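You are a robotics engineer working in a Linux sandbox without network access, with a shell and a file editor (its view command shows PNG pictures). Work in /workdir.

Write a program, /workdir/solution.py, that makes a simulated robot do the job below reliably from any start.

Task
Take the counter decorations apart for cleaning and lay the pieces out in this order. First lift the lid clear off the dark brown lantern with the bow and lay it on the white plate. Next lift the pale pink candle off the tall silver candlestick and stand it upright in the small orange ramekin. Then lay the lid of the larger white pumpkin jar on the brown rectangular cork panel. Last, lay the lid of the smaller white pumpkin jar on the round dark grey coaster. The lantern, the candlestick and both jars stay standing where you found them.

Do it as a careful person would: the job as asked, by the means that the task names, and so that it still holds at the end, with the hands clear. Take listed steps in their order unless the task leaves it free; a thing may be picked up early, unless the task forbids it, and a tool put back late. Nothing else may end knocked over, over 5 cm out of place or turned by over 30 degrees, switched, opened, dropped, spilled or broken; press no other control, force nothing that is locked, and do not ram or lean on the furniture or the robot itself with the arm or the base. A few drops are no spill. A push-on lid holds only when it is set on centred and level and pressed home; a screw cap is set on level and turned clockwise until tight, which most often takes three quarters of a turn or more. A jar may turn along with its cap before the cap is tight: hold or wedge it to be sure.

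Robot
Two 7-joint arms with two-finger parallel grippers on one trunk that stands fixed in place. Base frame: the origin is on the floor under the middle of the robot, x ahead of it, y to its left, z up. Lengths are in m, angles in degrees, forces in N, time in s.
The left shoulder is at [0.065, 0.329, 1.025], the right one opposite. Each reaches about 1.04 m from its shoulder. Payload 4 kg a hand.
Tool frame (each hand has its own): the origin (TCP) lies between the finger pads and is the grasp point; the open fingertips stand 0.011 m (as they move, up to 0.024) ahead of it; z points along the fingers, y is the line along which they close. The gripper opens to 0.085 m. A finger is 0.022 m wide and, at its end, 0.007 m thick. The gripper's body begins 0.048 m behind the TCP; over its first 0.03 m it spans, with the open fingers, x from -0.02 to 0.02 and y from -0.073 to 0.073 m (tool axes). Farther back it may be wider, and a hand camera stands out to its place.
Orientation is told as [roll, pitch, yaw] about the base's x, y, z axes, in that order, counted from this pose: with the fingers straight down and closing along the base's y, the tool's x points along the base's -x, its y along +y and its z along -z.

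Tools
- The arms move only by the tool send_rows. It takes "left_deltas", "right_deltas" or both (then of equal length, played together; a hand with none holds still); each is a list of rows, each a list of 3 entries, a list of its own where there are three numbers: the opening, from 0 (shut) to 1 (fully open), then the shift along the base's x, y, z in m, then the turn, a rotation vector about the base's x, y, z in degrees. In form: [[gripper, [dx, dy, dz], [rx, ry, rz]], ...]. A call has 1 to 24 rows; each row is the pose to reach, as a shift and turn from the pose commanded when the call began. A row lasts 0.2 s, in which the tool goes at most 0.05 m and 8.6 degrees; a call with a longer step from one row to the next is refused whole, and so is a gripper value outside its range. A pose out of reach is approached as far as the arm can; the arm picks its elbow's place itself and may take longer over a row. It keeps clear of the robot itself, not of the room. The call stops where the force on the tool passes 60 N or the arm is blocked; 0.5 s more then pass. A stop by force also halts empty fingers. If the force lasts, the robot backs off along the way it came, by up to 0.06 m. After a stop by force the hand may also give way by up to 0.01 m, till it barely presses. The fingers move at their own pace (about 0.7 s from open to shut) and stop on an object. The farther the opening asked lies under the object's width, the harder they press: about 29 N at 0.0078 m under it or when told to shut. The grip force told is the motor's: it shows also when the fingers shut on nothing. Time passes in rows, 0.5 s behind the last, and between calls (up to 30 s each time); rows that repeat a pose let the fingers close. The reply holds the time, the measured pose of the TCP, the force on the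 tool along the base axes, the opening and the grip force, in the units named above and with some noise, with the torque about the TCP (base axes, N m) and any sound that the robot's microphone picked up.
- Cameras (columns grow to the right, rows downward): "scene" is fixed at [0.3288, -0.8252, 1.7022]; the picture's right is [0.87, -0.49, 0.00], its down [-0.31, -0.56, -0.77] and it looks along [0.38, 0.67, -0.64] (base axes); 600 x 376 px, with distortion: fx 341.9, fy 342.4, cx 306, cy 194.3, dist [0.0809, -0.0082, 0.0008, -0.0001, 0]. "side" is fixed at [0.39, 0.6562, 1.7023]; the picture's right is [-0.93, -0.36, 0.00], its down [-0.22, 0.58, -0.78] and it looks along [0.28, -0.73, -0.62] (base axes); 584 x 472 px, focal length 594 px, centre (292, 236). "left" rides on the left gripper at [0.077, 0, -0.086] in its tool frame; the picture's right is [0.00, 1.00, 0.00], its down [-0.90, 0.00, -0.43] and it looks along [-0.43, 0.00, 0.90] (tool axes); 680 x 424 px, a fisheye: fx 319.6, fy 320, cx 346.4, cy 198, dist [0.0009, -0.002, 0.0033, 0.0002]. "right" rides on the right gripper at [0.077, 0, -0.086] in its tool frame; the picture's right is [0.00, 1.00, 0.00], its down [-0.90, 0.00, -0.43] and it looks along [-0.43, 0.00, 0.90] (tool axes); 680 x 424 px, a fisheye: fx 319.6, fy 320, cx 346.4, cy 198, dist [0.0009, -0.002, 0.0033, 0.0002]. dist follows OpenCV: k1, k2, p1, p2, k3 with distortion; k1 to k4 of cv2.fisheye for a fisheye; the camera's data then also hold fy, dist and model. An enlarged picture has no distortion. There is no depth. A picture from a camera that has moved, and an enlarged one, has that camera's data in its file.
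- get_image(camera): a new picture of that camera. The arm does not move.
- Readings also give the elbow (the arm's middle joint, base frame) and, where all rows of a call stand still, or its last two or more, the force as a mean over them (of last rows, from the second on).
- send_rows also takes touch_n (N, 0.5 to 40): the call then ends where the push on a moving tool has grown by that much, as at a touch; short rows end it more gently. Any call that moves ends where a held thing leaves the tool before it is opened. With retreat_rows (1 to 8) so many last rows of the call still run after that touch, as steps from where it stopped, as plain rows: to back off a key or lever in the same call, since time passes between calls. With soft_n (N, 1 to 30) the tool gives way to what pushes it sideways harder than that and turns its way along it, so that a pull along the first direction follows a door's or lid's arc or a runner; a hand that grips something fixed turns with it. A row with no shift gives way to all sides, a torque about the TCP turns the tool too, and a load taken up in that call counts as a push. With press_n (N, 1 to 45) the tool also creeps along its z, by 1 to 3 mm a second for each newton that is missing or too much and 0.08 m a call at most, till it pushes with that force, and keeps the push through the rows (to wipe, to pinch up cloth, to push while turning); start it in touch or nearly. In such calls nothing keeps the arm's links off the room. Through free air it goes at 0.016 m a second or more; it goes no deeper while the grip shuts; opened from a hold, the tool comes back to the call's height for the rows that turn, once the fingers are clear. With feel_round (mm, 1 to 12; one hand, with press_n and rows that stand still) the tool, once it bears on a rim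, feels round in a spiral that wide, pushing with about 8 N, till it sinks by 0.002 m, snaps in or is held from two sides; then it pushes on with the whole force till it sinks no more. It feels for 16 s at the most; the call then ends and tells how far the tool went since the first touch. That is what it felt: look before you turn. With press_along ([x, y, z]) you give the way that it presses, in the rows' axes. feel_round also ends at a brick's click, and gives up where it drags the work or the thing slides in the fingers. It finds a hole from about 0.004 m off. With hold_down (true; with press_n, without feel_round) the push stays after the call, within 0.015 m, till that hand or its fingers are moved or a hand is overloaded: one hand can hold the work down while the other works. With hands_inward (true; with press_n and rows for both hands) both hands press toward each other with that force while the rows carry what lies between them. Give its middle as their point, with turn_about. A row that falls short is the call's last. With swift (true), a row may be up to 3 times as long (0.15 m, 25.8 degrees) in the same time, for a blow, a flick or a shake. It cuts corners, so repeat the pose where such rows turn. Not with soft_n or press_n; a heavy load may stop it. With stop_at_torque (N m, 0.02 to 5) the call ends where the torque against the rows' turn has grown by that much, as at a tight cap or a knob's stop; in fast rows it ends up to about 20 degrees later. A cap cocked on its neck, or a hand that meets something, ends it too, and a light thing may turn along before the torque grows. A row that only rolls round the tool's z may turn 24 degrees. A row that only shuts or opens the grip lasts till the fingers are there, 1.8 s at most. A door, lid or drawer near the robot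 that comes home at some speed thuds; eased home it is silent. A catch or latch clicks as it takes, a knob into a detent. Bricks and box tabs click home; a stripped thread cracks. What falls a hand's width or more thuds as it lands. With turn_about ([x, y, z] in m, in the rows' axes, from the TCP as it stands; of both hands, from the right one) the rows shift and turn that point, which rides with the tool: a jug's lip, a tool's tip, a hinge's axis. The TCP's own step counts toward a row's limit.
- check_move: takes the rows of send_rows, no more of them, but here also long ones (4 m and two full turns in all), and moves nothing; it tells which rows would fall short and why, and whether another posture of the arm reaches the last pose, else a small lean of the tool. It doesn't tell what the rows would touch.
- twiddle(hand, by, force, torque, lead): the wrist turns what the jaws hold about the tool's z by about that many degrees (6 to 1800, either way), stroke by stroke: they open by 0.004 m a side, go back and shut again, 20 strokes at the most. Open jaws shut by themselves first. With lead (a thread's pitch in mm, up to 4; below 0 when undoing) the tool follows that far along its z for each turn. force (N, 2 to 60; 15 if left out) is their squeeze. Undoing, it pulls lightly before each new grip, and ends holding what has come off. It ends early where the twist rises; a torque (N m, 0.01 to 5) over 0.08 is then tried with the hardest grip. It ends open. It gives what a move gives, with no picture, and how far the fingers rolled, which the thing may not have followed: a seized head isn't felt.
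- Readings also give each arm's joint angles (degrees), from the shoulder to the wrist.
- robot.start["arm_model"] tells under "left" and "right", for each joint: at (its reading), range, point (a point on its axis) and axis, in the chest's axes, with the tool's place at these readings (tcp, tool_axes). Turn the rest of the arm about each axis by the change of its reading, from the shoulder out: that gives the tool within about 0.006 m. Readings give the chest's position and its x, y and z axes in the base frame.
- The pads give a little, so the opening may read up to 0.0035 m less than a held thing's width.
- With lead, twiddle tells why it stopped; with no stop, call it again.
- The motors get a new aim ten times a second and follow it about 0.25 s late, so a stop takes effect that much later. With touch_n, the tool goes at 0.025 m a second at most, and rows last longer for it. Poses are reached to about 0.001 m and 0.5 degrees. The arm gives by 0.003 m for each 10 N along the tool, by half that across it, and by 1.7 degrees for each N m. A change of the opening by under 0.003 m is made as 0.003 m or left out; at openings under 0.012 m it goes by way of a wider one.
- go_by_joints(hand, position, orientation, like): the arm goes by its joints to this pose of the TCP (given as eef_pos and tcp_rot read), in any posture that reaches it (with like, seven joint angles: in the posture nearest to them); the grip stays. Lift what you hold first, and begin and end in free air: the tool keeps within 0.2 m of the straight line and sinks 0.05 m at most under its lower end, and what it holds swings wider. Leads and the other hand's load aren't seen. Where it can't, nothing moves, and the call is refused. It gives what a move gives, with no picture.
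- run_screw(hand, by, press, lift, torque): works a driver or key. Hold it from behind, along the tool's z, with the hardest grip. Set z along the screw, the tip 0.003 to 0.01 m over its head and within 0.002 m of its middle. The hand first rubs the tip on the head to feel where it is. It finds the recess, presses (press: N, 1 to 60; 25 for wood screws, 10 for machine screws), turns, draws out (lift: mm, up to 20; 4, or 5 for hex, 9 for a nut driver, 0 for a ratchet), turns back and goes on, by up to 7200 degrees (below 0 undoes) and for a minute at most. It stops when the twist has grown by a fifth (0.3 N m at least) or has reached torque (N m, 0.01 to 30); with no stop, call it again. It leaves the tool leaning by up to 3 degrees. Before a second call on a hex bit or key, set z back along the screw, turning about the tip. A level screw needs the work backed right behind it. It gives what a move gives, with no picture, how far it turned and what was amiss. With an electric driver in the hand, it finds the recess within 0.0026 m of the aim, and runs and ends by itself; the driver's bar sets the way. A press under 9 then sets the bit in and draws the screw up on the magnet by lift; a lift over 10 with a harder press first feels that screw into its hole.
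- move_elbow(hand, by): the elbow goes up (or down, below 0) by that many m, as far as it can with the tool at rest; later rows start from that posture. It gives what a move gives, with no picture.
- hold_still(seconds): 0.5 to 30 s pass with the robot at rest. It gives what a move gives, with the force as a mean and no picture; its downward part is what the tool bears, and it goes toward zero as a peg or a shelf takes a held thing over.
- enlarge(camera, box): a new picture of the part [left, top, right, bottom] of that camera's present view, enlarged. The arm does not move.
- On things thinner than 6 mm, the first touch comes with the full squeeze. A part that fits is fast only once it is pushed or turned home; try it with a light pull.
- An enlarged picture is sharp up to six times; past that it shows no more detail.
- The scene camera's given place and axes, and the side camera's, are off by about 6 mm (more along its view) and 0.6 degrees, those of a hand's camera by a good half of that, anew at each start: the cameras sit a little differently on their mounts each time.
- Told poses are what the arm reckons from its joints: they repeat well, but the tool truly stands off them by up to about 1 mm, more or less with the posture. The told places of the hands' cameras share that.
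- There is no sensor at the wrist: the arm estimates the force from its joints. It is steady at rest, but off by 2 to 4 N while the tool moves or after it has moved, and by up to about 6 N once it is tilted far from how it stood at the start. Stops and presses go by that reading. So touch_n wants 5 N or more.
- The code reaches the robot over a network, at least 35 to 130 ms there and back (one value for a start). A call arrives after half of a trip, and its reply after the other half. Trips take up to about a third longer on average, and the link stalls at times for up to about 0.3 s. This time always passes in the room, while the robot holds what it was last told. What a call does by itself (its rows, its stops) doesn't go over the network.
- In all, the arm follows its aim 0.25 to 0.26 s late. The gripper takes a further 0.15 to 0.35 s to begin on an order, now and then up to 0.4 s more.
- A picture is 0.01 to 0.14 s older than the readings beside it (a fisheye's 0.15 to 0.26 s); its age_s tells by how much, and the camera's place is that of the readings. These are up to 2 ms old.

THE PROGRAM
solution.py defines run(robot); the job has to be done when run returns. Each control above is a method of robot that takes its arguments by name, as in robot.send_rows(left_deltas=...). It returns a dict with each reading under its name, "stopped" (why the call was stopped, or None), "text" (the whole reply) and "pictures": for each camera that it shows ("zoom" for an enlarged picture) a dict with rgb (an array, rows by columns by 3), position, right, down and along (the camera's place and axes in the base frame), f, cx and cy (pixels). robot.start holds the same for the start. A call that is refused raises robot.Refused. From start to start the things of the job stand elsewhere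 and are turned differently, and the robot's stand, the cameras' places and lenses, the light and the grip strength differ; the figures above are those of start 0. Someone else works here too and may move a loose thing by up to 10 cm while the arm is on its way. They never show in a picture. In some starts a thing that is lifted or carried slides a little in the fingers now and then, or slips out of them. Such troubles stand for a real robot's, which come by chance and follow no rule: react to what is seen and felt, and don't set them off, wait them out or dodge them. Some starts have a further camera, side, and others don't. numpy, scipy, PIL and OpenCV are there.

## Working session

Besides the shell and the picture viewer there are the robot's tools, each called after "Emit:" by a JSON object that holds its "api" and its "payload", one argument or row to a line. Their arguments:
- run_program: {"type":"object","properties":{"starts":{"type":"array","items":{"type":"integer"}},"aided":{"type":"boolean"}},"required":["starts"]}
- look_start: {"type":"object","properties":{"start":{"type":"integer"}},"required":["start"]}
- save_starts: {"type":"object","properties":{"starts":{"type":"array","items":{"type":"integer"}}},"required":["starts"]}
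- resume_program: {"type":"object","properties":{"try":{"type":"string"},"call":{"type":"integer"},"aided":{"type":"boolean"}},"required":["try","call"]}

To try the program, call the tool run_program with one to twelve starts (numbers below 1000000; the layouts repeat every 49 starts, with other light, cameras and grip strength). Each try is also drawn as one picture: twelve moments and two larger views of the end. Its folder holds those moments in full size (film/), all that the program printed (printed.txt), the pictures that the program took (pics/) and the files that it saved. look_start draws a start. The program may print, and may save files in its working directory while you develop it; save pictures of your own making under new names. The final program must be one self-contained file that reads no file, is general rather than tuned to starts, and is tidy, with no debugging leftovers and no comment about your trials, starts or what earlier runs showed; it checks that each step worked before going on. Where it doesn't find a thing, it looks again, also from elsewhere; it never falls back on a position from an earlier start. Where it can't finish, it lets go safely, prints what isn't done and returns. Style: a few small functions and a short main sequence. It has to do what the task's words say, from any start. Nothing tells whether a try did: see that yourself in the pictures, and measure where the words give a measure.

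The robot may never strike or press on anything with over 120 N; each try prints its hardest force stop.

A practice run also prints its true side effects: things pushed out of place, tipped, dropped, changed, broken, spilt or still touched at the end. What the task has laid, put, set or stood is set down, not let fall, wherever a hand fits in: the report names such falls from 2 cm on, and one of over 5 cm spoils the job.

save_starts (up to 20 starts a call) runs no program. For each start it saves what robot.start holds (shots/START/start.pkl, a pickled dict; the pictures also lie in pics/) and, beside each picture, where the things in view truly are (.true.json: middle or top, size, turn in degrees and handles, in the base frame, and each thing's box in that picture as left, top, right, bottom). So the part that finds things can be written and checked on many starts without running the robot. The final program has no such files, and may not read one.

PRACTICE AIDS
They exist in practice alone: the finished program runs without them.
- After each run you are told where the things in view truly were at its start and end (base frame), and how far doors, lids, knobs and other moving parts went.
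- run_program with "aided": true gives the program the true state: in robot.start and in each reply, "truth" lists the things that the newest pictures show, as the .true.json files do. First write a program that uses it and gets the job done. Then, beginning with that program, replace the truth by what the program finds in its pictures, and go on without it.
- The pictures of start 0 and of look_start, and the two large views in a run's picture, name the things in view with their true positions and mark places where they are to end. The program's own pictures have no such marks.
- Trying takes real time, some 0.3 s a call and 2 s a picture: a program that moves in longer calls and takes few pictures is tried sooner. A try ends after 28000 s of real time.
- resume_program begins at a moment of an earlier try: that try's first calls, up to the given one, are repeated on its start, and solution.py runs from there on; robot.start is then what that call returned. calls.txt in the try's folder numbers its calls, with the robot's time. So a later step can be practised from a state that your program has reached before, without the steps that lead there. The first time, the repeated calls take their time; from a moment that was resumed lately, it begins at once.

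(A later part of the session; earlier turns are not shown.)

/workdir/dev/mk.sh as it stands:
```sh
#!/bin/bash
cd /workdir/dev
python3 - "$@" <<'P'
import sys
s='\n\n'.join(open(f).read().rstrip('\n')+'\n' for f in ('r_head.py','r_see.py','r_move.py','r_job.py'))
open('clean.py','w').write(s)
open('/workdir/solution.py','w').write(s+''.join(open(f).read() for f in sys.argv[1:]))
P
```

```bash
cd /workdir/dev; cat r_job.py; cat r_aid.py; cat lg.sh
```

```text
# ---------------------------------------------------------------- knowing where things are

MIRROR = {"left": np.ones(6), "right": np.array([1, -1, 1, -1, 1, -1])}
REST = np.array([0.3, 0.33, 1.3, 0, 60, 0])
SURVEY = np.array([[0.33, 0.32, 1.45, -10, 54, 0], [0.3, 0.52, 1.3, -12, 62, 0], [0.32, 0.08, 1.28, -6, 64, 0]])
WHOLE_COUNTER, MOVED_BY = (0.35, 0.85), 0.11
EXPECTED, DOUBTED = 0.6, 1.2  # shares of the least fit needed just where a thing is expected, and if it may lie anyhow
LANDMARKS = ("cork panel", "plate", "coaster")
PIECES = ("lantern lid", "candle", "large lid", "small lid")
UPRIGHT = [np.zeros(6)]
PROPPED_ON_STEM = [(0, 0, 0.052, 0, 132, toward) for toward in range(0, 360, 30)]
ON_ITS_BACK = {"lantern lid": [(0, 0, 0.045, 0, 180, 0)], "large lid": PROPPED_ON_STEM, "small lid": PROPPED_ON_STEM}


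class Cell:
    """The robot with its newest readings, and where things were last seen."""

    def __init__(self, robot):
        self.robot, self.readings = robot, dict(robot.start)
        self.counter, self.places, self.let_go = None, {}, {}
        self.arms = {side: Arm(self, side) for side in MIRROR}

    def call(self, control, **arguments):
        try:
            reply = getattr(self.robot, control)(**arguments)
        except self.robot.Refused as refusal:
            raise Trouble(f"{control} was refused: {refusal}") from None
        self.readings.update(reply)
        return reply

    def other(self, arm):
        return self.arms["left" if arm.side == "right" else "right"]

    def distance(self, points, arm, skip=()):
        """Distance of points from all that an arm could hit, its fellow included."""
        flat, other = points.reshape(-1, 3), self.other(arm)
        joints = other.chain(np.radians(other.read("joint angles"))[None])[0]
        fellow = cdist(flat, polyline(joints[0, [1, 3, 5, 7]], 5)).min(1) - 0.09
        places = {name: place for name, place in self.places.items() if name not in skip}
        return np.minimum(room_distance(flat, self.counter, places), fellow).reshape(points.shape[:-1])

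    def room_for(self, name, places):
        """Those places where a thing could stand; a piece is raised on to the seat that is there."""
        depth = COUNTER_DEPTH / 2 + (places - self.counter)[:, :3] @ ahead(self.counter[3])
        free = (depth > 0) & (depth < COUNTER_DEPTH - 0.09)
        for other, place in self.places.items():
            shape = THINGS[other]
            over = core_distance(places[:, :3], shape, place) <= max(shape.profile)[0]
            if name in PIECES and shape.seat:
                places[over, 2] = COUNTER + shape.seat
            elif other != name and (name in PIECES or other not in PIECES):
                free &= ~over
        return places[free]

    def guess(self, name, views, around, reach, lies=UPRIGHT):
        """The likeliest place of a thing round a point, and its fit as a share of the least needed."""
        spacing = max(0.016 * min(np.linalg.norm(view.eye - around[:3]) for view in views), 0.004)
        places = self.room_for(name, grid(around, reach, spacing))
        found = [locate(views, THINGS[name], places + lie, spacing) for lie in lies if len(places)]
        place, quality = max(found, key=lambda result: result[1], default=(around, 0))
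        return place, quality / THINGS[name].least

    def find(self, name, views, around, reach, needed=1, lies=UPRIGHT):
        """Look for a thing round a point; note its place and say so if the views show it."""
        place, share = self.guess(name, views, around, reach, lies)
        if share > needed:
            self.places[name] = place
        return share > needed

    def confirm(self, name, view):
        """Say whether a close view shows a thing where it is thought to be, and refine its place."""
        shape, before, spread = THINGS[name], self.places[name], np.array([0.012, 0.012, 0, 12, 0, 0])
        self.places[name] = minimise(lambda at: ((at - before)[:, :2] ** 2).sum(1) / 0.03 ** 2 - view.fit(shape, at),
                                     before - spread, before + spread, count=320)
        return view.fit(shape, self.places[name][None])[0] > EXPECTED * shape.least


def calibrate(cell, cameras):
    """Learn how the cameras sit on their mounts, and where the counter is."""
    views = sum(cameras, [])
    for arm, own in zip(cell.arms.values(), cameras):
        arm.mount[0] = camera_shift(own)
        for view in own:
            view.remount(*arm.mount)
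    cell.counter = counter_middle(views)
    seen = [name for name in LANDMARKS if cell.find(name, views, cell.counter, WHOLE_COUNTER)]
    turns = camera_turns(cameras, [(THINGS[name], cell.places[name]) for name in seen])
    for arm, own, turn in zip(cell.arms.values(), cameras, turns):
        arm.mount[1] = turn
        for view in own:
            view.remount(*arm.mount)
    cell.counter = counter_middle(views)


def survey(cell):
    """Look over the whole counter from six sides and find what stands on it; return the views."""
    cameras = []
    for arm in cell.arms.values():
        arm.set_opening(FULL_OPENING)
        cameras.append([])
        for pose in SURVEY * MIRROR[arm.side]:
            arm.go(pose, 0.045)
            cameras[-1].append(arm.look())
        arm.go(REST * MIRROR[arm.side], 0.045)
    if cell.counter is None:
        calibrate(cell, cameras)
    views = sum(cameras, [])
    for name in THINGS:
        if name not in PIECES and not (name in cell.places and cell.find(name, views, cell.places[name], MOVED_BY)):
            cell.find(name, views, cell.counter, WHOLE_COUNTER)
    return views


def look_at(arm, point, headings, elevation):
    """A picture of a point from nearby, along a clear line of sight of about that elevation."""
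    def sight(params):
        rise = np.radians(params[:, 1:2])
        return UP * np.sin(rise) - ahead(params[:, 0]) * np.cos(rise)

    def legs(params):
        return bringing(CAMERA_IN_HAND, point + params[:, 2:] * sight(params), params[:, 0], 104 - params[:, 1])[:, None]

    def price(params):
        gaps = arm.cell.distance(point + np.arange(0.07, 0.45, 0.025)[:, None] * sight(params)[:, None], arm)
        return np.exp(-np.maximum(gaps, 0) / 0.02).sum(1) + 3 * params[:, 2] + ((params[:, 1] - elevation) / 30) ** 2
    arm.travel(legs(arm.choose(legs, [headings, (25, 75), (0.28, 0.5)], price))[0, 0])
    return arm.look()


def rest(arm):
    pose = REST * MIRROR[arm.side]
    if arm.cell.counter is not None:
        arm.travel(pose)
    arm.take_posture(pose)


def inspect(cell, name, arm, spot):
    """Look for a thing round a spot from two sides; a lid may also lean, or lie on its back."""
    views = [look_at(arm, spot[:3] + 0.03 * UP, headings, 55) for headings in ((-70, -15), (15, 70))]
    if name not in ON_ITS_BACK:
        return cell.find(name, views, spot, 0.22)
    place = settle(views, THINGS[name], cell.guess(name, views, spot, 0.22)[0])
    top = ROOF if name == "lantern lid" else THINGS[name]
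    if all(fit(views, shape, place[None])[0] > DOUBTED * shape.least for shape in (THINGS[name], top)):
        cell.places[name] = place
        return True
    off_wall = np.r_[cell.counter[0] - 0.1, spot[1:]]
    spot = cell.guess(name, views, off_wall, 0.2, ON_ITS_BACK[name])[0]
    views = [look_at(arm, spot[:3], (-45, 45), elevation) for elevation in (75, 40)]
    return cell.find(name, views, spot, 0.02, DOUBTED, ON_ITS_BACK[name])


def seek(cell, name, overview, *hints):
    """Look for a thing from close by: at likely spots first, then all along the counter."""
    row = cell.counter[:3] + np.outer((0, -0.25, 0.25, -0.5), ahead(cell.counter[3] + 90))
    for spot in *hints, cell.guess(name, overview, cell.counter, WHOLE_COUNTER)[0], *row:
        arm = cell.arms["left" if spot[1] > 0 else "right"]
        found = inspect(cell, name, arm, spot)
        rest(arm)
        if found:
            return
    raise Trouble(f"the {name} is not to be seen")


# ---------------------------------------------------------------- the job

# tilts: of the hand in the grip. corner: where the pads' lowest corner grips, beyond the piece's
# axis and above its foot. width: of a full grip; give: by how much it may change in lifting.
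# lean, play: how far the piece may be set down aslant and off centre, to make room for the hand.
Step = namedtuple("Step", "piece home target side tilts corner width give lean play")
STEPS = [
    Step("lantern lid", "lantern", "plate", "left", (24, 34), (-0.002, 0.034), 0.043, 0.0015, 1, 0.002),
    Step("candle", "candlestick", "ramekin", "right", (76, 90), (0.0225, 0.051), 0.025, 0.0015, 10, 0.008),
    Step("large lid", "large jar", "cork panel", "right", (78, 84), (0.011, 0.036), 0.022, 0.004, 12, 0.01),
    Step("small lid", "small jar", "coaster", "right", (78, 84), (0.011, 0.036), 0.022, 0.004, 12, 0.002),
]
# A piece in the hand: where it stood, the poses by which it was taken, the first width of the
# grip, and in the tool's axes its foot and the balls that cover its rim.
Hold = namedtuple("Hold", "piece place entry grip lifted width foot balls")
PAD_CORNER = (-0.011, 0, 0.023)
ATTEMPTS = 10


def take_stock(cell, steps):
    """Find all that the steps need; the first step's piece may have been dropped."""
    views = survey(cell)
    cell.places.pop(steps[0].piece, None)
    for step in steps:
        for name in step.home, step.target:
            if name not in cell.places:
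                seek(cell, name, views)
        seat = shifted(cell.places[step.home], THINGS[step.home].seat * UP)
        if not cell.find(step.piece, views, seat, 0.025, EXPECTED) and step.piece not in cell.places:
            seek(cell, step.piece, views, cell.let_go.pop(step.piece, cell.places[step.target]), seat)


def take_hold(arm, piece, way):
    """Shut the fingers; from now on the piece is a part of the hand."""
    arm.set_opening(0)
    shape, place, out = THINGS[piece], arm.cell.places.pop(piece), ahead(np.arange(0, 360, 22.5))
    rim = max(shape.profile)[0] * out + np.clip(1.5 * shape.core[0] * out, -shape.core[0], shape.core[0])
    foot = place[:3] - arm.read("eef_pos")
    centres = (np.vstack([(0, 0, 0), rim]) + 0.012 * UP) @ place_axes(place) + foot
    balls = np.c_[centres @ arm.frame, np.full(len(centres), 0.004)]
    arm.hold = Hold(piece, place, *way, float(arm.read("width")), foot @ arm.frame, balls)


def check_grip(arm, width, tolerance):
    if abs(arm.read("width") - width) > tolerance:
        raise Trouble(f"the {arm.hold.piece} does not sit well in the fingers")


def lower(arm, down):
    """Go down until the piece rests on something; return by how much that came before the pose."""
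    if not arm.go(shifted(down, -0.012 * UP), 0.0015, touch_n=5):
        raise Trouble(f"the {arm.hold.piece} found nothing to rest on")
    return arm.pose[2] - down[2]


def release(arm, clear):
    """Open the fingers, note where the piece now stands, and go to a pose clear of it."""
    hold, arm.hold = arm.hold, None
    arm.cell.places[hold.piece] = np.r_[arm.pose[:3] + arm.frame @ hold.foot, hold.place[3] + arm.pose[3] - hold.grip[3], 0, 0]
    arm.set_opening(min(hold.width + 0.018, FULL_OPENING))
    arm.go(clear, 0.015)


def pick(cell, step, arm):
    """Grip a piece and lift it clear."""
    def legs(params):
        place = cell.places[step.piece]
        corner = place[:3] + step.corner[0] * ahead(params[:, 0]) + step.corner[1] * place_axes(place)[2]
        grip = bringing(PAD_CORNER, corner, *params.T)
        entry = shifted(grip, 0.07 * UP) if step.tilts[1] < 45 else shifted(backed(grip, 0.09), 0.02 * UP)
        off_bow = 0.02 * ahead(cell.counter[3]) * (step.home == "lantern")
        return np.stack([entry, grip, shifted(grip, 0.05 * UP + off_bow)], 1)
    arm.set_opening(min(step.width + 0.035, 0.06))
    params = arm.choose(legs, [(-70, 70), step.tilts], lambda params: (params[:, 0] / 60) ** 2, [step.piece])
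    arm.travel(legs(params)[0, 0])
    if not cell.confirm(step.piece, arm.look()):
        raise Trouble(f"the {step.piece} is not where it was")
    entry, grip, lifted = way = legs(params)[0]
    arm.follow(np.array([arm.pose, entry, grip]), 0.012)
    take_hold(arm, step.piece, way)
    check_grip(arm, step.width, 0.005)
    arm.go(lifted, 0.005)
    check_grip(arm, arm.hold.width, step.give)


def watch(cell, name, watcher, reach):
    """Find a thing at or near its place with the idle hand's camera; say whether it has stayed there."""
    for headings in (-100, 100), (-45, 0), (0, 45):
        view = look_at(watcher, cell.places[name][:3] + 0.03 * UP, headings, 30)
        place, share = cell.guess(name, [view], cell.places[name], reach)
        stayed = apart(place, cell.places[name]) < 0.012
        if share > (EXPECTED if stayed else 1):
            cell.places[name] = place
            return stayed
    raise Trouble(f"the {name} is not where it should be")


def put(cell, step, arm):
    """Carry the piece to its target and set it down; break off and say so if the target has moved."""
    target, hold, watcher = THINGS[step.target], arm.hold, cell.other(arm)

    def legs(params):
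        heading, lean, dx, dy = params.T
        down = bringing(hold.foot, cell.places[step.target][:3] + np.c_[dx, dy, 0 * dx + target.seat], heading, hold.grip[4] + lean)
        return np.stack([shifted(down, max(0.036, extent(target)[1] + 0.02) * UP), down], 1)
    most = np.array([90, step.lean, step.play, step.play])
    params = arm.choose(legs, np.c_[-most, most], lambda params: ((params / most) ** 2).sum(1), [step.target])
    arm.travel(legs(params)[0, 0])
    if not watch(cell, step.target, watcher, MOVED_BY):
        rest(watcher)
        return False
    hover, down = legs(params)[0]
    arm.go(hover)
    check_grip(arm, hold.width, 0.008)
    if lower(arm, down) > 0.03:
        raise Trouble(f"the {step.piece} met something above the {step.target}")
    check_grip(arm, hold.width, 0.008)
    release(arm, shifted(hover, 0.015 * UP))
    return True


def pinch_rim(cell, step, arm):
    """Grip and lift a lid that lies on its back, a square one by a corner; it swings into line with the pads."""
    place, shape = cell.places[step.piece], THINGS[step.piece]
    if any(shape.core):
        radius, level, lean, swing, sides = 0.074, 0.002, 180, 5, 2 * place[5] - place[3] + np.arange(45, 360, 90)
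    else:
        radius, level, lean, swing, sides = extent(shape)[0], 0.012, place[4], 75, place[5:]

    def legs(params):
        hand, toward, (tilt, steeper, aside) = np.sign(params[:, 0]), sides[params[:, 1].astype(int)], params[:, 2:].T
        heading = (toward - 90 * hand + 180) % 360 - 180
        rim = bringing((0, 0, radius - 0.01), place[:3] + level * place_axes(place)[2], heading, tilt, hand * (90 - lean))
        grip = bringing((0, 0, 0.015), rim[:, :3], heading + aside, tilt, hand * (90 - lean + steeper))
        return np.stack([backed(grip, 0.04), grip, shifted(grip, 0.04 * UP)], 1)
    arm.set_opening(0.04)
    ranges = [(-1, 1.01), (0, len(sides) - 0.01), (-swing, swing), (-5, min(lean - 100, 35)), (-15, 15)]
    params = arm.choose(legs, ranges, lambda params: ((params[:, 3:] / 10) ** 2).sum(1), [step.piece, step.target])
    entry, grip, lifted = way = legs(params)[0]
    arm.travel(entry)
    arm.go(grip, 0.008)
    toward = grip[3] + 90 * np.sign(params[0, 0])
    in_line = np.r_[backed(grip, -radius - 0.005)[:3], toward + 45, lean - params[0, 3], toward]
    cell.places[step.piece] = shifted(in_line, -0.01 * place_axes(in_line)[2])
    take_hold(arm, step.piece, way)
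    arm.go(lifted, 0.005)
    check_grip(arm, 0.018, 0.01)


def lay_over(cell, step, arm):
    """Turn a pinched lid the right way up, stand its far rim on the target and let it slide off the finger."""
    side = -np.sign(arm.hold.grip[5])

    def legs(params):
        turn, lean, dx, dy = params.T
        height = THINGS[step.target].seat + extent(THINGS[step.piece])[0] * np.sin(np.radians(lean))
        down = bringing(arm.hold.foot, cell.places[step.target][:3] + np.c_[dx, dy, height], turn - 90 * side, 0, side * (90 - lean))
        return np.stack([shifted(down, 0.04 * UP), down, backed(down, 0.055)], 1)
    ranges = [(-60, 60), (20, 32), (-0.01, 0.03), (-0.03, 0.03)]
    hover, down, clear = legs(arm.choose(legs, ranges, lambda params: params[:, 1] / 3, [step.target]))[0]
    arm.travel(hover)
    lower(arm, down)
    release(arm, clear - (0, 0, 0, 0, 0, 25 * side))


def carry_out(cell, step):
    arm = cell.arms[step.side]
    pick(cell, step, arm)
    if not any(put(cell, step, arm) for _ in range(3)):
        raise Trouble(f"the {step.target} does not stay in its place")
    watch(cell, step.piece, cell.other(arm), 0.01)
    if apart(cell.places[step.piece], cell.places[step.target]) > 0.025:
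        raise Trouble(f"the {step.piece} is off the {step.target}")


def withdraw(cell):
    """Put back what a hand still holds, and bring both hands to rest."""
    for arm in sorted(cell.arms.values(), key=lambda arm: (bool(arm.hold), arm.pose[0])):
        hold = arm.hold
        if hold:
            cell.call("hold_still", seconds=1)
            if arm.read("width") > 0.008:
                if apart(arm.pose, hold.grip) > 0.005:
                    arm.travel(hold.lifted)
                lower(arm, hold.grip)
                release(arm, hold.entry)
            else:
                cell.places[hold.piece], cell.let_go[hold.piece], arm.hold = hold.place, np.r_[arm.pose[:2], COUNTER], None
        rest(arm)


def work(cell, steps):
    withdraw(cell)
    take_stock(cell, steps)
    if cell.places[steps[0].piece][4] > 90:
        pinch_rim(cell, steps[0], cell.arms[steps[0].side])
        lay_over(cell, steps[0], cell.arms[steps[0].side])
        return
    while steps:
        carry_out(cell, steps[0])
        steps.pop(0)
        withdraw(cell)


def attempt(action, *arguments):
    try:
        action(*arguments)
    except Trouble as trouble:
        print(f"Trouble: {trouble}.")


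def run(robot):
    cell, steps = Cell(robot), list(STEPS)
    for _ in range(ATTEMPTS):
        if steps:
            attempt(work, cell, steps)
    attempt(withdraw, cell)
    for step in steps:
        print(f"Not done: the {step.piece} has not been laid out on the {step.target}.")


# ---- development aids
import pickle, time
np.set_printoptions(precision=4, suppress=True, linewidth=200)
NAMES = {'lantern lid': 'lantern lid', 'side plate': 'plate', 'mauve cone candle': 'candle', 'orange ramekin': 'ramekin', 'large pumpkin jar lid': 'large lid',
         'small pumpkin jar lid': 'small lid', 'blistered cork panel': 'cork panel', 'slate coaster': 'coaster', 'silver candlestick': 'candlestick',
         'brown candle lantern': 'lantern', 'large pumpkin jar': 'large jar', 'small pumpkin jar': 'small jar'}
LOG = open('log.txt', 'w', buffering=1)
_print = print
def log(*a): _print('%3d %4.0f' % (STATE['n'], time.process_time()), *a, file=LOG)
def print(*a): _print(*a); log('PRINT', *a)
TRUE, STATE = {}, {'n': 0, 'shots': 0}
def note_truth(reply):
    for t in reply.get('truth', []):
        n = NAMES.get(t['name'])
        if n:
            TRUE[n] = np.r_[t['centre'][:2], t['foot_top_z'][0], t['yaw'] + (90 if 'lantern' in n else 0), t['tilt'], t['centre'][2]]
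            if n == 'lantern': TRUE[n][:2] += 0.008 * ahead(TRUE[n][3])[:2]
def wrap(owner, name):
    def deco(f):
        old = getattr(owner, name) if owner else globals()[name]
        new = lambda *a, **k: f(old, *a, **k)
        setattr(owner, name, new) if owner else globals().__setitem__(name, new)
    return deco
@wrap(Cell, 'call')
def _(old, cell, control, **arguments):
    if not TRUE: note_truth(cell.robot.start)
    reply = old(cell, control, **arguments)
    STATE['n'] += 1
    was = dict(TRUE); note_truth(reply)
    for a in cell.arms.values():
        if a.hold and a.hold.piece in TRUE:
            n = a.hold.piece; held = STATE.get('held')
            rel = (np.r_[TRUE[n][:2], TRUE[n][5]] - a.read('eef_pos')) @ a.frame
            if held is None or np.abs(rel - held).max() > 0.0025:
                log('  HOLD', n, rel, 'tilt', TRUE[n][4], 'w', a.read('width'), a.hold.width, 'tcp', a.pose); STATE['held'] = rel
            was.pop(n, None)
    for n in was:
        if np.abs(was[n][:3] - TRUE[n][:3]).max() > 0.0025:
            log('  MOVED', control, n, was[n], '->', TRUE[n], 'L', cell.arms['left'].pose, 'R', cell.arms['right'].pose)
    extra = [l for l in reply['text'].split('\n') if any(k in l for k in ('sound', 'heard', 'left the', 'thud', 'slip'))]
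    if extra: log('  SOUND', extra)
    if reply.get('stopped'): log('  stopped', str(reply['stopped'])[:80])
    return reply
@wrap(Arm, 'look')
def _(old, arm):
    view = old(arm); STATE['shots'] += 1; view.n = STATE['shots']
    if hasattr(view, 'picture'):
        pic = dict(view.picture); pic['png'] = cv2.imencode('.png', pic.pop('rgb'))[1]
        pickle.dump(dict(cam=arm.side, n=STATE['n'], pic=pic, true=dict(TRUE), mount=arm.mount.copy(), places=dict(arm.cell.places), counter=arm.cell.counter,
                         read={k: v for k, v in arm.cell.readings.items() if k.startswith(('left_', 'right_'))}), open('shot_%02d.pkl' % view.n, 'wb'))
    return view
@wrap(None, 'locate')
def _(old, *a):
    STATE['loc'] = old(*a); return STATE['loc']
def err(name, p): return ((p[:3] - TRUE[name][:3]) * 1e3).round(1) if name in TRUE else p.round(3)
@wrap(Cell, 'find')
def _(old, cell, name, views, around, reach, *more):
    STATE['loc'] = (np.zeros(5), 0); ok = old(cell, name, views, around, reach, *more); p, q = STATE['loc']
    if len(more) > 1: log('  lie', p)
    log('find', name, [v.n for v in views], 'reach', reach, 'ok' if ok else 'NO', 'q %.2f' % q, 'err', err(name, p)); return ok
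@wrap(Cell, 'guess')
def _(old, cell, name, views, around, reach, *more):
    p, share = old(cell, name, views, around, reach, *more); STATE['loc'] = (np.r_[p, 0, 0, 0][:6], share * THINGS[name].least)
    if len(views) == 1: log('watch', name, [v.n for v in views], 'share %.2f' % share, 'err', err(name, p))
    return p, share
@wrap(Cell, 'confirm')
def _(old, cell, name, view):
    ok = old(cell, name, view); p = cell.places[name]
    log('confirm', name, view.n, 'ok' if ok else 'NO', 'q %.2f' % view.fit(THINGS[name], p[None])[0], 'err', err(name, p)); return ok
@wrap(Arm, 'choose')
def _(old, arm, legs, ranges, price, skip=()):
    best = old(arm, legs, ranges, price, skip)
    log('choose', arm.side, skip, best[0].round(3), 'gap %.3f' % arm.risk(polyline(legs(best)), skip)[1][0]); return best
@wrap(Arm, 'follow')
def _(old, arm, path, stride, **options):
    if stride == 0.03: log('travel', arm.side, path[-1].round(3), 'minx %.2f maxz %.2f' % (path[:, 0].min(), path[:, 2].max()) if arm.hold else '', 'gap %.3f' % arm.risk(path[None])[1][0])
    if stride == 0.03 and arm.hold:
        feet = path[:, :3] + tool_axes(path) @ arm.hold.foot
        log('   carry', ' '.join('%.0f/%.0f' % (apart(f, feet[-1]) * 100, (f[2] - COUNTER) * 100) for f in feet[::2]))
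    r = old(arm, path, stride, **options)
    if options: log('touch', r, 'dz %.1f' % ((arm.pose[2] - path[-1][2] - 0.012) * 1e3), 'w', arm.read('width'))
    return r
#!/bin/bash
# condensed log: drop survey finds
grep -v -E 'find .*\[[0-9]+, [0-9]+, [0-9]+, [0-9]+, [0-9]+, [0-9]+\]' /workdir/runs/$1/log.txt | sed -E 's/ +/ /g' | cut -c1-${2:-200}
```

```bash
cd /workdir/dev; cp -r /dev/null /dev/null 2>/dev/null; mkdir -p v5; cp r_*.py v5/; ./mk.sh r_aid.py; (timeout 200 python3 fake2.py 3 > a.txt 2>&1 &) ; timeout 200 python3 fake2.py 12 > b.txt 2>&1; sleep 5; tail -n 3 a.txt b.txt
```

```text
==> a.txt <==
== start 3 41s [0.011, 0.013, 0.017, 0.02, 0.02]

==> b.txt <==
== start 12 38s [0.012, 0.013, 0.015, 0.015, 0.017]
```

Emit:
{"api": "run_program", "payload": {
  "starts": [35,78,54,64,66,68],
  "aided": true
}}

```text
start 35: the program ran to its end; ended at 666 s after 265 calls; force stops 0; side effects: none; picture: runs/046_start35/film.png
truly, at the start (base frame, m): lantern lid middle [0.62, 0.2, 1.154], turned -90.0 degrees; side plate middle [0.559, -0.007, 0.925], turned 89.0 degrees; mauve cone candle middle [0.62, 0.37, 1.265], turned -90.0 degrees; orange ramekin middle [0.758, 0.177, 0.938], turned -154.0 degrees; large pumpkin jar lid middle [0.88, -0.13, 1.131], turned -90.0 degrees; blistered cork panel middle [0.6, -0.229, 0.922], turned 174.0 degrees; small pumpkin jar lid middle [0.85, -0.345, 1.111], turned -90.0 degrees; slate coaster middle [0.543, -0.423, 0.918], turned 158.0 degrees; silver candlestick middle [0.62, 0.37, 1.065], turned -90.0 degrees; brown candle lantern middle [0.612, 0.2, 1.057], turned -90.0 degrees; sewing basket lid middle [0.629, -0.64, 1.094], turned to -0.0 degrees (shut 0.0, open 100.0);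 home catalogue middle [0.618, 0.643, 0.991], turned -96.0 degrees; home catalogue middle [0.619, 0.624, 0.952], turned -86.0 degrees; home catalogue middle [0.63, 0.633, 0.979], turned -90.0 degrees; home catalogue middle [0.632, 0.626, 0.967], turned -89.0 degrees; wicker sewing basket middle [0.63, -0.64, 0.997], turned -90.0 degrees
truly, at the end (base frame, m): lantern lid middle [0.558, -0.007, 0.952], turned -89.0 degrees; side plate middle [0.559, -0.007, 0.925], turned 89.0 degrees; mauve cone candle middle [0.761, 0.174, 0.969], turned -57.0 degrees; orange ramekin middle [0.758, 0.177, 0.938], turned -154.0 degrees; large pumpkin jar lid middle [0.604, -0.228, 0.961], turned -117.0 degrees; blistered cork panel middle [0.6, -0.229, 0.922], turned 174.0 degrees; small pumpkin jar lid middle [0.543, -0.42, 0.953], turned -57.0 degrees; slate coaster middle [0.543, -0.422, 0.918], turned 158.0 degrees; silver candlestick middle [0.62, 0.37, 1.065], turned -90.0 degrees
truly, parts that move: sewing basket lid turns from 0 (shut) to 100 (open) degrees: -0 at the start, -0 to -0 on the way, -0 at the end; baking cabinet top drawer slides from 0 (shut) to 420 (open) mm: 0 at the start, 0 to 0 on the way, 0 at the end; china cupboard right door turns from 0 (shut) to 100 (open) degrees: 0 at the start, 0 to 0 on the way, 0 at the end
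Trouble: the right arm fell short: stopped in row 7 (right hand): the arm was blocked (upper arm on something outside); the commanded pose is now the measured one.
Trouble: the right arm fell short: stopped in row 6 (right hand): the arm was blocked (upper arm on something outside); the commanded pose is now the measured one.
Trouble: the right arm fell short: out of reach.
Trouble: the right arm fell short: out of reach.

start 78: the program ran to its end; ended at 570 s after 229 calls; force stops 0; side effects: none; picture: runs/046_start78/film.png
truly, at the start (base frame, m): lantern lid middle [0.62, 0.2, 1.154], turned -90.0 degrees; side plate middle [0.6, -0.02, 0.925], turned -90.0 degrees; mauve cone candle middle [0.62, 0.37, 1.265], turned -90.0 degrees; orange ramekin middle [0.799, 0.268, 0.938], turned -20.0 degrees; large pumpkin jar lid middle [0.88, -0.13, 1.131], turned -90.0 degrees; blistered cork panel middle [0.62, -0.21, 0.922], turned 0.0 degrees; small pumpkin jar lid middle [0.85, -0.345, 1.111], turned -90.0 degrees; slate coaster middle [0.598, -0.405, 0.918], turned -29.0 degrees; silver candlestick middle [0.62, 0.37, 1.065], turned -90.0 degrees; brown candle lantern middle [0.612, 0.2, 1.057], turned -90.0 degrees; sewing basket lid middle [0.629, -0.64, 1.094], turned to -0.0 degrees (shut 0.0, open 100.0); home catalogue middle [0.618, 0.643, 0.991], turned -96.0 degrees; home catalogue middle [0.619, 0.624, 0.952], turned -86.0 degrees; home catalogue middle [0.63, 0.633, 0.979], turned -90.0 degrees; home catalogue middle [0.632, 0.626, 0.967], turned -89.0 degrees; wicker sewing basket middle [0.63, -0.64, 0.997], turned -90.0 degrees
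truly, at the end (base frame, m): lantern lid middle [0.602, -0.021, 0.952], turned -89.0 degrees; side plate middle [0.6, -0.02, 0.925], turned -90.0 degrees; mauve cone candle middle [0.8, 0.266, 0.969], turned -63.0 degrees; orange ramekin middle [0.799, 0.268, 0.938], turned -21.0 degrees; large pumpkin jar lid middle [0.624, -0.216, 0.961], turned -112.0 degrees; blistered cork panel middle [0.62, -0.21, 0.922], turned 0.0 degrees; small pumpkin jar lid middle [0.604, -0.408, 0.953], turned -119.0 degrees; slate coaster middle [0.599, -0.404, 0.918], turned -28.0 degrees; silver candlestick middle [0.62, 0.37, 1.065], turned -90.0 degrees
truly, parts that move: sewing basket lid turns from 0 (shut) to 100 (open) degrees: -0 at the start, -0 to -0 on the way, -0 at the end; baking cabinet top drawer slides from 0 (shut) to 420 (open) mm: 0 at the start, 0 to 0 on the way, 0 at the end; china cupboard right door turns from 0 (shut) to 100 (open) degrees: 0 at the start, 0 to 0 on the way, 0 at the end
Trouble: there is no room for the left hand.
Trouble: there is no room for the left hand.

start 54: the program ran to its end; ended at 327 s after 123 calls; force stops 0; side effects: none; picture: runs/046_start54/film.png
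truly, at the start (base frame, m): lantern lid middle [0.67, 0.15, 1.154], turned -90.0 degrees; side plate middle [0.65, -0.07, 0.925], turned -90.0 degrees; mauve cone candle middle [0.67, 0.32, 1.265], turned -90.0 degrees; orange ramekin middle [0.833, 0.232, 0.938], turned 0.0 degrees; large pumpkin jar lid middle [0.93, -0.18, 1.131], turned -90.0 degrees; blistered cork panel middle [0.67, -0.26, 0.922], turned 0.0 degrees; small pumpkin jar lid middle [0.9, -0.395, 1.111], turned -90.0 degrees; slate coaster middle [0.73, -0.462, 0.918], turned -103.0 degrees; silver candlestick middle [0.67, 0.32, 1.065], turned -90.0 degrees; brown candle lantern middle [0.662, 0.15, 1.057], turned -90.0 degrees; home catalogue middle [0.668, 0.593, 0.991], turned -96.0 degrees; home catalogue middle [0.669, 0.574, 0.952], turned -86.0 degrees; home catalogue middle [0.68, 0.583, 0.979], turned -90.0 degrees; home catalogue middle [0.682, 0.576, 0.967], turned -89.0 degrees; home catalogue middle [0.674, 0.581, 0.937], turned -86.0 degrees; home catalogue middle [0.67, 0.586, 0.923], turned -95.0 degrees
truly, at the end (base frame, m): lantern lid middle [0.65, -0.07, 0.952], turned -88.0 degrees; side plate middle [0.65, -0.07, 0.925], turned -90.0 degrees; mauve cone candle middle [0.833, 0.228, 0.969], turned -44.0 degrees; orange ramekin middle [0.833, 0.232, 0.938], turned -1.0 degrees; large pumpkin jar lid middle [0.674, -0.26, 0.961], turned -109.0 degrees; blistered cork panel middle [0.67, -0.26, 0.922], turned 0.0 degrees; small pumpkin jar lid middle [0.731, -0.457, 0.953], turned -92.0 degrees; slate coaster middle [0.73, -0.461, 0.918], turned -103.0 degrees
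truly, parts that move: baking cabinet top drawer slides from 0 (shut) to 420 (open) mm: 0 at the start, 0 to 0 on the way, 0 at the end; china cupboard right door turns from 0 (shut) to 100 (open) degrees: 0 at the start, 0 to 0 on the way, 0 at the end; sewing basket lid turns from 0 (shut) to 100 (open) degrees: -0 at the start, -0 to -0 on the way, -0 at the end

start 64: the program ran to its end; ended at 470 s after 183 calls; force stops 0; side effects: none; picture: runs/046_start64/film.png
truly, at the start (base frame, m): lantern lid middle [0.62, 0.2, 1.154], turned -90.0 degrees; side plate middle [0.6, -0.02, 0.925], turned -90.0 degrees; mauve cone candle middle [0.62, 0.37, 1.265], turned -90.0 degrees; orange ramekin middle [0.785, 0.23, 0.938], turned -78.0 degrees; large pumpkin jar lid middle [0.88, -0.13, 1.131], turned -90.0 degrees; blistered cork panel middle [0.62, -0.21, 0.922], turned 0.0 degrees; small pumpkin jar lid middle [0.85, -0.345, 1.111], turned -90.0 degrees; slate coaster middle [0.581, -0.376, 0.918], turned 66.0 degrees; silver candlestick middle [0.62, 0.37, 1.065], turned -90.0 degrees; brown candle lantern middle [0.612, 0.2, 1.057], turned -90.0 degrees; sewing basket lid middle [0.629, -0.64, 1.094], turned to -0.0 degrees (shut 0.0, open 100.0); home catalogue middle [0.618, 0.643, 0.991], turned -96.0 degrees; home catalogue middle [0.619, 0.624, 0.952], turned -86.0 degrees; home catalogue middle [0.63, 0.633, 0.979], turned -90.0 degrees; home catalogue middle [0.632, 0.626, 0.967], turned -89.0 degrees; wicker sewing basket middle [0.63, -0.64, 0.997], turned -90.0 degrees
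truly, at the end (base frame, m): lantern lid middle [0.601, -0.02, 0.952], turned -89.0 degrees; side plate middle [0.6, -0.02, 0.925], turned -90.0 degrees; mauve cone candle middle [0.786, 0.232, 0.969], turned -58.0 degrees; orange ramekin middle [0.785, 0.23, 0.938], turned -78.0 degrees; large pumpkin jar lid middle [0.624, -0.208, 0.961], turned -109.0 degrees; blistered cork panel middle [0.62, -0.21, 0.922], turned 0.0 degrees; small pumpkin jar lid middle [0.58, -0.374, 0.953], turned -123.0 degrees; slate coaster middle [0.581, -0.375, 0.918], turned 66.0 degrees; silver candlestick middle [0.62, 0.37, 1.065], turned -90.0 degrees
truly, parts that move: sewing basket lid turns from 0 (shut) to 100 (open) degrees: -0 at the start, -0 to -0 on the way, -0 at the end; baking cabinet top drawer slides from 0 (shut) to 420 (open) mm: 0 at the start, 0 to 0 on the way, 0 at the end; china cupboard right door turns from 0 (shut) to 100 (open) degrees: 0 at the start, 0 to 0 on the way, 0 at the end
Trouble: there is no room for the left hand.

start 66: the program ran to its end; ended at 564 s after 226 calls; force stops 0; side effects: none; picture: runs/046_start66/film.png
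truly, at the start (base frame, m): lantern lid middle [0.62, 0.2, 1.154], turned -90.0 degrees; side plate middle [0.562, -0.016, 0.925], turned 87.0 degrees; mauve cone candle middle [0.62, 0.37, 1.265], turned -90.0 degrees; orange ramekin middle [0.785, 0.203, 0.938], turned -148.0 degrees; large pumpkin jar lid middle [0.88, -0.13, 1.131], turned -90.0 degrees; blistered cork panel middle [0.62, -0.21, 0.922], turned 0.0 degrees; small pumpkin jar lid middle [0.85, -0.345, 1.111], turned -90.0 degrees; slate coaster middle [0.567, -0.352, 0.918], turned -56.0 degrees; silver candlestick middle [0.62, 0.37, 1.065], turned -90.0 degrees; brown candle lantern middle [0.612, 0.2, 1.057], turned -90.0 degrees; sewing basket lid middle [0.629, -0.64, 1.094], turned to -0.0 degrees (shut 0.0, open 100.0); home catalogue middle [0.618, 0.643, 0.991], turned -96.0 degrees; home catalogue middle [0.619, 0.624, 0.952], turned -86.0 degrees; home catalogue middle [0.63, 0.633, 0.979], turned -90.0 degrees; home catalogue middle [0.632, 0.626, 0.967], turned -89.0 degrees; wicker sewing basket middle [0.63, -0.64, 0.997], turned -90.0 degrees
truly, at the end (base frame, m): lantern lid middle [0.56, -0.016, 0.952], turned -89.0 degrees; side plate middle [0.562, -0.016, 0.925], turned 87.0 degrees; mauve cone candle middle [0.788, 0.201, 0.969], turned -58.0 degrees; orange ramekin middle [0.785, 0.203, 0.938], turned -148.0 degrees; large pumpkin jar lid middle [0.624, -0.208, 0.961], turned -111.0 degrees; blistered cork panel middle [0.62, -0.21, 0.922], turned 0.0 degrees; small pumpkin jar lid middle [0.565, -0.343, 0.953], turned -45.0 degrees; slate coaster middle [0.567, -0.351, 0.918], turned -56.0 degrees; silver candlestick middle [0.62, 0.37, 1.065], turned -90.0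 degrees
truly, parts that move: sewing basket lid turns from 0 (shut) to 100 (open) degrees: -0 at the start, -0 to -0 on the way, -0 at the end; baking cabinet top drawer slides from 0 (shut) to 420 (open) mm: 0 at the start, 0 to 0 on the way, 0 at the end; china cupboard right door turns from 0 (shut) to 100 (open) degrees: 0 at the start, 0 to 0 on the way, 0 at the end; linen cabinet top drawer slides from 0 (shut) to 420 (open) mm: 0 at the start, 0 to 0 on the way, 0 at the end
Trouble: the candle is not where it should be.
Trouble: the right arm fell short: out of reach.

start 68: the program ran to its end; ended at 594 s after 219 calls; force stops 0; side effects: none; picture: runs/046_start68/film.png
truly, at the start (base frame, m): lantern lid middle [0.62, 0.15, 1.154], turned -90.0 degrees; side plate middle [0.558, -0.083, 0.925], turned -2.0 degrees; mauve cone candle middle [0.62, 0.32, 1.265], turned -90.0 degrees; orange ramekin middle [0.811, 0.136, 0.938], turned 52.0 degrees; large pumpkin jar lid middle [0.88, -0.18, 1.131], turned -90.0 degrees; blistered cork panel middle [0.62, -0.26, 0.922], turned 0.0 degrees; small pumpkin jar lid middle [0.85, -0.395, 1.111], turned -90.0 degrees; slate coaster middle [0.543, -0.436, 0.918], turned 81.0 degrees; silver candlestick middle [0.62, 0.32, 1.065], turned -90.0 degrees; brown candle lantern middle [0.612, 0.15, 1.057], turned -90.0 degrees; home catalogue middle [0.618, 0.593, 0.991], turned -96.0 degrees; home catalogue middle [0.619, 0.574, 0.952], turned -86.0 degrees; home catalogue middle [0.63, 0.583, 0.979], turned -90.0 degrees; home catalogue middle [0.632, 0.576, 0.967], turned -89.0 degrees; home catalogue middle [0.624, 0.581, 0.937], turned -86.0 degrees; home catalogue middle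 [0.62, 0.586, 0.923], turned -95.0 degrees
truly, at the end (base frame, m): lantern lid middle [0.558, -0.082, 0.952], turned -89.0 degrees; side plate middle [0.558, -0.083, 0.925], turned -2.0 degrees; mauve cone candle middle [0.813, 0.136, 0.969], turned -64.0 degrees; orange ramekin middle [0.811, 0.136, 0.938], turned 52.0 degrees; large pumpkin jar lid middle [0.622, -0.262, 0.961], turned 37.0 degrees; blistered cork panel middle [0.62, -0.259, 0.922], turned 0.0 degrees; small pumpkin jar lid middle [0.543, -0.428, 0.953], turned -46.0 degrees; slate coaster middle [0.543, -0.436, 0.918], turned 81.0 degrees; silver candlestick middle [0.62, 0.32, 1.065], turned -90.0 degrees
truly, parts that move: sewing basket lid turns from 0 (shut) to 100 (open) degrees: -0 at the start, -0 to -0 on the way, -0 at the end; baking cabinet top drawer slides from 0 (shut) to 420 (open) mm: 0 at the start, 0 to 0 on the way, 0 at the end; china cupboard right door turns from 0 (shut) to 100 (open) degrees: 0 at the start, 0 to 0 on the way, 0 at the end
Trouble: the right arm fell short: stopped in row 4 (right hand): the held thing left the tool; the commanded pose is now the measured one.
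```

```bash
cd /workdir/dev; ./lg.sh 046_start35 190 | head -120
```

```text
 25 37 choose left ['lantern lid'] [-1.054 24. ] gap 0.027
 25 37 travel left [ 0.619 0.202 1.261 -1.054 24. 0. ] gap 0.047
 28 37 confirm lantern lid 7 ok q 0.59 err [0.4 0.6 0. ]
 31 37 HOLD lantern lid [-0.0149 0.0008 0.0371] tilt 0.0 w 0.0424 0.0424 tcp [ 0.6397 0.2009 1.238 -1.0404 23.8 -0.0915]
 31 38 choose left ['plate'] [0. 0. 0. 0.] gap 0.020
 31 39 travel left [ 0.559 -0.005 1.029 0. 24. 0. ] minx 0.56 maxz 1.24 gap 0.014
 31 39 carry 22/26 19/26 16/25 13/25 11/23 8/21 5/18 2/12 0/5
 32 39 choose right () [69.868 25. 0.312] gap 0.035
 32 41 travel right [ 0.487 -0.205 0.985 69.868 79. 0. ] gap 0.035
 35 41 watch plate [8] share 1.13 err [-1.4 0.3 0. ]
 38 41 stopped stopped in row 10 (left hand): the force on the tool changed by as much as was a
 38 41 touch True dz 2.3 w 0.0424
 40 41 choose right () [77.598 25. 0.295] gap 0.032
 40 42 travel right [ 0.515 -0.2 0.992 77.598 79. 0. ] gap 0.032
 43 42 watch lantern lid [9] share 2.03 err [ 0.5 6.8 -2. ]
 43 43 travel right [ 0.3 -0.33 1.3 0. 60. 0. ] gap 0.032
 45 44 travel left [ 0.3 0.33 1.3 0. 60. 0. ] gap 0.035
 48 44 choose right ['candle'] [40.506 77.079] gap 0.044
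 48 45 travel right [ 0.555 0.316 1.322 40.506 77.079 0. ] gap 0.057
 51 45 confirm candle 10 ok q 0.46 err [-0. 0.7 0. ]
 54 45 HOLD candle [-0.0188 -0. 0.0019] tilt 1.0 w 0.0244 0.0244 tcp [ 0.6219 0.3734 1.3298 40.4488 77.0077 0.4498]
 54 46 choose right ['ramekin'] [76.54 4.515 0.001 -0.002] gap 0.010
 54 47 travel right [ 0.76 0.175 1.054 76.54 81.594 0. ] minx 0.62 maxz 1.33 gap 0.019
 54 47 carry 24/35 16/30 9/25 6/22 5/19 5/17 5/15 5/13 3/11 1/8
 55 47 choose left () [-71.859 29.513 0.494] gap 0.023
 55 48 travel left [ 0.645 0.529 1.091 -71.859 74.487 0. ] gap 0.023
 58 48 watch ramekin [11] share 2.66 err [ 1.9 -0.4 0. ]
 62 48 stopped stopped in row 7 (right hand): the arm was blocked (upper arm on something outsi
 62 48 PRINT Trouble: the right arm fell short: stopped in row 7 (right hand): the arm was blocked (upper arm on something outside); the commanded pose is now the measured one.
 62 48 travel left [ 0.3 0.33 1.3 0. 60. 0. ] gap 0.024
 65 50 travel right [ 0.622 0.372 1.332 40.506 77.079 0. ] minx 0.62 maxz 1.33 gap -0.024
 65 50 carry 24/1 27/9 28/16 28/21 27/25 25/28 22/31 18/32 14/33 10/33 6/34 2/34
 68 50 stopped stopped in row 19 (right hand): the force on the tool changed by as much as was 
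 68 50 touch True dz 1.3 w 0.0244
 70 51 travel right [ 0.3 -0.33 1.3 0. 60. 0. ] gap 0.053
 95 66 choose right ['candle'] [40.9 77.06] gap 0.045
 95 66 travel right [ 0.556 0.315 1.322 40.9 77.06 0. ] gap 0.057
 98 66 confirm candle 18 ok q 0.45 err [0.4 0.9 0. ]
101 67 choose right ['ramekin'] [74.934 4.545 0. -0.003] gap 0.010
101 68 travel right [ 0.759 0.174 1.052 74.934 81.606 0. ] minx 0.62 maxz 1.33 gap 0.017
101 68 carry 24/35 19/33 15/31 10/29 7/27 4/24 3/21 3/18 3/14 1/9
102 69 choose left () [-72.565 30.05 0.491] gap 0.026
102 69 travel left [ 0.65 0.527 1.093 -72.565 73.95 0. ] gap 0.026
105 69 watch ramekin [19] share 2.74 err [ 2.6 -1.3 0. ]
109 69 stopped stopped in row 6 (right hand): the arm was blocked (upper arm on something outsi
109 69 PRINT Trouble: the right arm fell short: stopped in row 6 (right hand): the arm was blocked (upper arm on something outside); the commanded pose is now the measured one.
109 69 travel left [ 0.3 0.33 1.3 0. 60. 0. ] gap 0.027
112 71 travel right [ 0.622 0.372 1.332 40.9 77.06 0. ] minx 0.62 maxz 1.33 gap -0.025
112 71 carry 25/1 25/9 26/16 25/22 24/26 22/29 20/31 17/32 14/33 11/34 7/34 2/35
113 71 HOLD candle [-0.0235 0.0006 0.0027] tilt 3.0 w 0.0237 0.0248 tcp [ 0.6216 0.3711 1.3325 40.8773 77.1015 0.2009]
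115 71 stopped stopped in row 15 (right hand): the force on the tool changed by as much as was 
115 71 touch True dz 7.2 w 0.0237
117 72 travel right [ 0.3 -0.33 1.3 0. 60. 0. ] gap 0.053
142 86 choose right ['candle'] [40.307 76.641] gap 0.045
142 87 travel right [ 0.554 0.314 1.323 40.307 76.641 0. ] gap 0.056
145 87 confirm candle 26 ok q 0.44 err [0.1 0.7 0. ]
148 87 HOLD candle [-0.0172 0.0006 0.001 ] tilt 0.0 w 0.0244 0.0244 tcp [ 0.6189 0.3694 1.331 40.4054 76.7001 -0.046 ]
148 87 choose right ['ramekin'] [75.985 4.904 -0. -0.002] gap 0.010
148 89 travel right [ 0.76 0.176 1.052 75.985 81.545 0. ] minx 0.62 maxz 1.33 gap 0.019
148 89 carry 24/35 16/31 10/28 5/24 3/21 4/18 5/16 5/13 4/11 2/8
149 89 HOLD candle [-0.0235 -0.0001 0.002 ] tilt 4.0 w 0.0237 0.0244 tcp [ 0.7604 0.1754 1.0535 75.8165 81.5029 -0.2217]
149 89 choose left () [-72.65 30.813 0.485] gap 0.029
149 90 travel left [ 0.654 0.519 1.095 -72.65 73.187 0. ] gap 0.029
152 90 watch ramekin [27] share 2.51 err [ 1.9 -1.2 0. ]
155 90 PRINT Trouble: the right arm fell short: out of reach.
155 90 travel left [ 0.3 0.33 1.3 0. 60. 0. ] gap 0.030
158 92 travel right [ 0.62 0.369 1.332 40.307 76.641 0. ] minx 0.62 maxz 1.33 gap -0.009
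158 92 carry 24/3 26/10 28/15 28/19 27/22 25/24 22/25 18/27 14/28 9/30 3/33
159 92 HOLD candle [-0.027 0.0005 0.0038] tilt 1.0 w 0.0227 0.0244 tcp [ 0.621 0.3677 1.3181 40.4799 76.4369 1.0102]
159 92 PRINT Trouble: the right arm fell short: out of reach.
159 92 travel left [ 0.3 0.33 1.3 0. 60. 0. ] gap 0.065
164 92 stopped stopped in row 6 (right hand): the force on the tool changed by as much as was a
164 92 touch True dz 9.8 w 0.0227
166 93 travel right [ 0.3 -0.33 1.3 0. 60. 0. ] gap 0.050
191 106 choose right ['candle'] [40.007 76.112] gap 0.044
191 106 travel right [ 0.554 0.313 1.324 40.007 76.112 0. ] gap 0.056
194 106 confirm candle 34 ok q 0.47 err [-0.2 0.3 0. ]
197 106 HOLD candle [-0.0165 0.0001 0.0013] tilt 0.0 w 0.0248 0.0248 tcp [ 0.6201 0.3678 1.3323 39.8851 76.0005 0.121 ]
197 107 choose right ['ramekin'] [78.173 -1.429 0.001 -0.003] gap 0.012
197 109 travel right [ 0.76 0.182 1.051 78.173 74.683 0. ] minx 0.62 maxz 1.33 gap 0.016
197 109 carry 24/35 19/33 15/31 11/29 8/26 6/24 6/21 6/18 5/14 3/11 0/7
198 109 choose left () [-71.902 28.857 0.497] gap 0.019
198 110 travel left [ 0.644 0.533 1.088 -71.902 75.143 0. ] gap 0.019
201 110 watch ramekin [35] share 2.75 err [ 1.8 -0.9 0. ]
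205 110 stopped stopped in row 14 (right hand): the force on the tool changed by as much as was 
205 110 touch True dz 0.8 w 0.0248
207 111 choose left () [-72.932 28.494 0.496] gap 0.021
207 111 travel left [ 0.653 0.529 1.09 -72.932 75.506 0. ] gap 0.020
210 111 watch candle [36] share 0.81 err [1.8 0.1 0. ]
210 113 travel left [ 0.3 0.33 1.3 0. 60. 0. ] gap 0.020
212 115 travel right [ 0.3 -0.33 1.3 0. 60. 0. ] gap 0.013
216 116 choose right ['large lid'] [-3.083 78. ] gap 0.019
216 116 travel right [ 0.787 -0.123 1.19 -3.083 78. 0. ] gap 0.045
219 116 confirm large lid 37 ok q 0.33 err [0. 1.5 0. ]
221 116 MOVED send_rows large lid [ 0.88 -0.13 1.1 -90. 0. 1.131] -> [ 0.881 -0.127 1.1 -90. 1. 1.131] L [ 0.2997 0.33 1.3002 -0.1266 60.1002 0.0997] R [ 0.8709 -0.1285 1.1529 -3.1359 78.205
222 116 HOLD large lid [-0.0209 -0.0001 0.0134] tilt 7.0 w 0.022 0.0241 tcp [ 0.8712 -0.1276 1.2002 -2.9934 78.0002 -0.0624]
222 117 choose right ['cork panel'] [-32.227 -0.906 0. 0. ] gap 0.022
222 119 travel right [ 0.595 -0.222 1.019 -32.227 77.094 0. ] minx 0.60 maxz 1.20 gap 0.034
222 119 carry 30/23 24/24 19/23 15/23 13/21 11/19 9/17 7/14 5/10 2/7
223 119 choose left () [-97.824 49.747 0.386] gap 0.023
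223 121 travel left [ 0.632 -0.004 1.127 -97.824 54.253 0. ] gap 0.027
226 121 watch cork panel [38] share 1.00 err [2.7 0.5 0. ]
229 121 stopped stopped in row 6 (right hand): the force on the tool changed by as much as was a
229 121 touch True dz 8.0 w 0.0216
231 122 choose left () [-100. 46.346 0.341] gap 0.030
231 122 travel left [ 0.638 -0.026 1.104 -100. 57.654 0. ] gap 0.026
234 123 watch large lid [39] share 1.35 err [2.1 0.4 0. ]
234 124 travel right [ 0.3 -0.33 1.3 0. 60. 0. ] gap 0.031
236 126 travel left [ 0.3 0.33 1.3 0. 60. 0. ] gap 0.030
239 127 choose right ['small lid'] [-0.831 78. ] gap 0.028
239 128 travel right [ 0.756 -0.342 1.17 -0.831 78. 0. ] gap 0.049
242 129 confirm small lid 40 ok q 0.34 err [0.1 0.1 0. ]
244 129 MOVED send_rows small lid [ 0.85 -0.345 1.08 -90. 0. 1.111] -> [ 0.85 -0.342 1.08 -90. 1. 1.112] L [ 0.2996 0.3301 1.3002 -0.073 59.9002 -0.1003] R [ 0.8409 -0.3442 1.1337 -0.9477 78
245 129 choose right ['coaster'] [32.173 0.118 0. -0. ] gap 0.015
245 131 travel right [ 0.536 -0.426 1.012 32.173 78.118 0. ] minx 0.54 maxz 1.19 gap 0.022
245 131 carry 31/21 27/22 24/23 21/22 19/21 17/19 15/17 12/14 10/11 7/8 2/6
246 131 choose left () [-64.608 25. 0.311] gap 0.032
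246 133 travel left [ 0.454 -0.23 0.984 -64.608 79. 0. ] gap 0.032
249 133 watch coaster [41] share 1.25 err [0.8 2. 0. ]
252 133 stopped stopped in row 7 (right hand): the force on the tool changed by as much as was a
```

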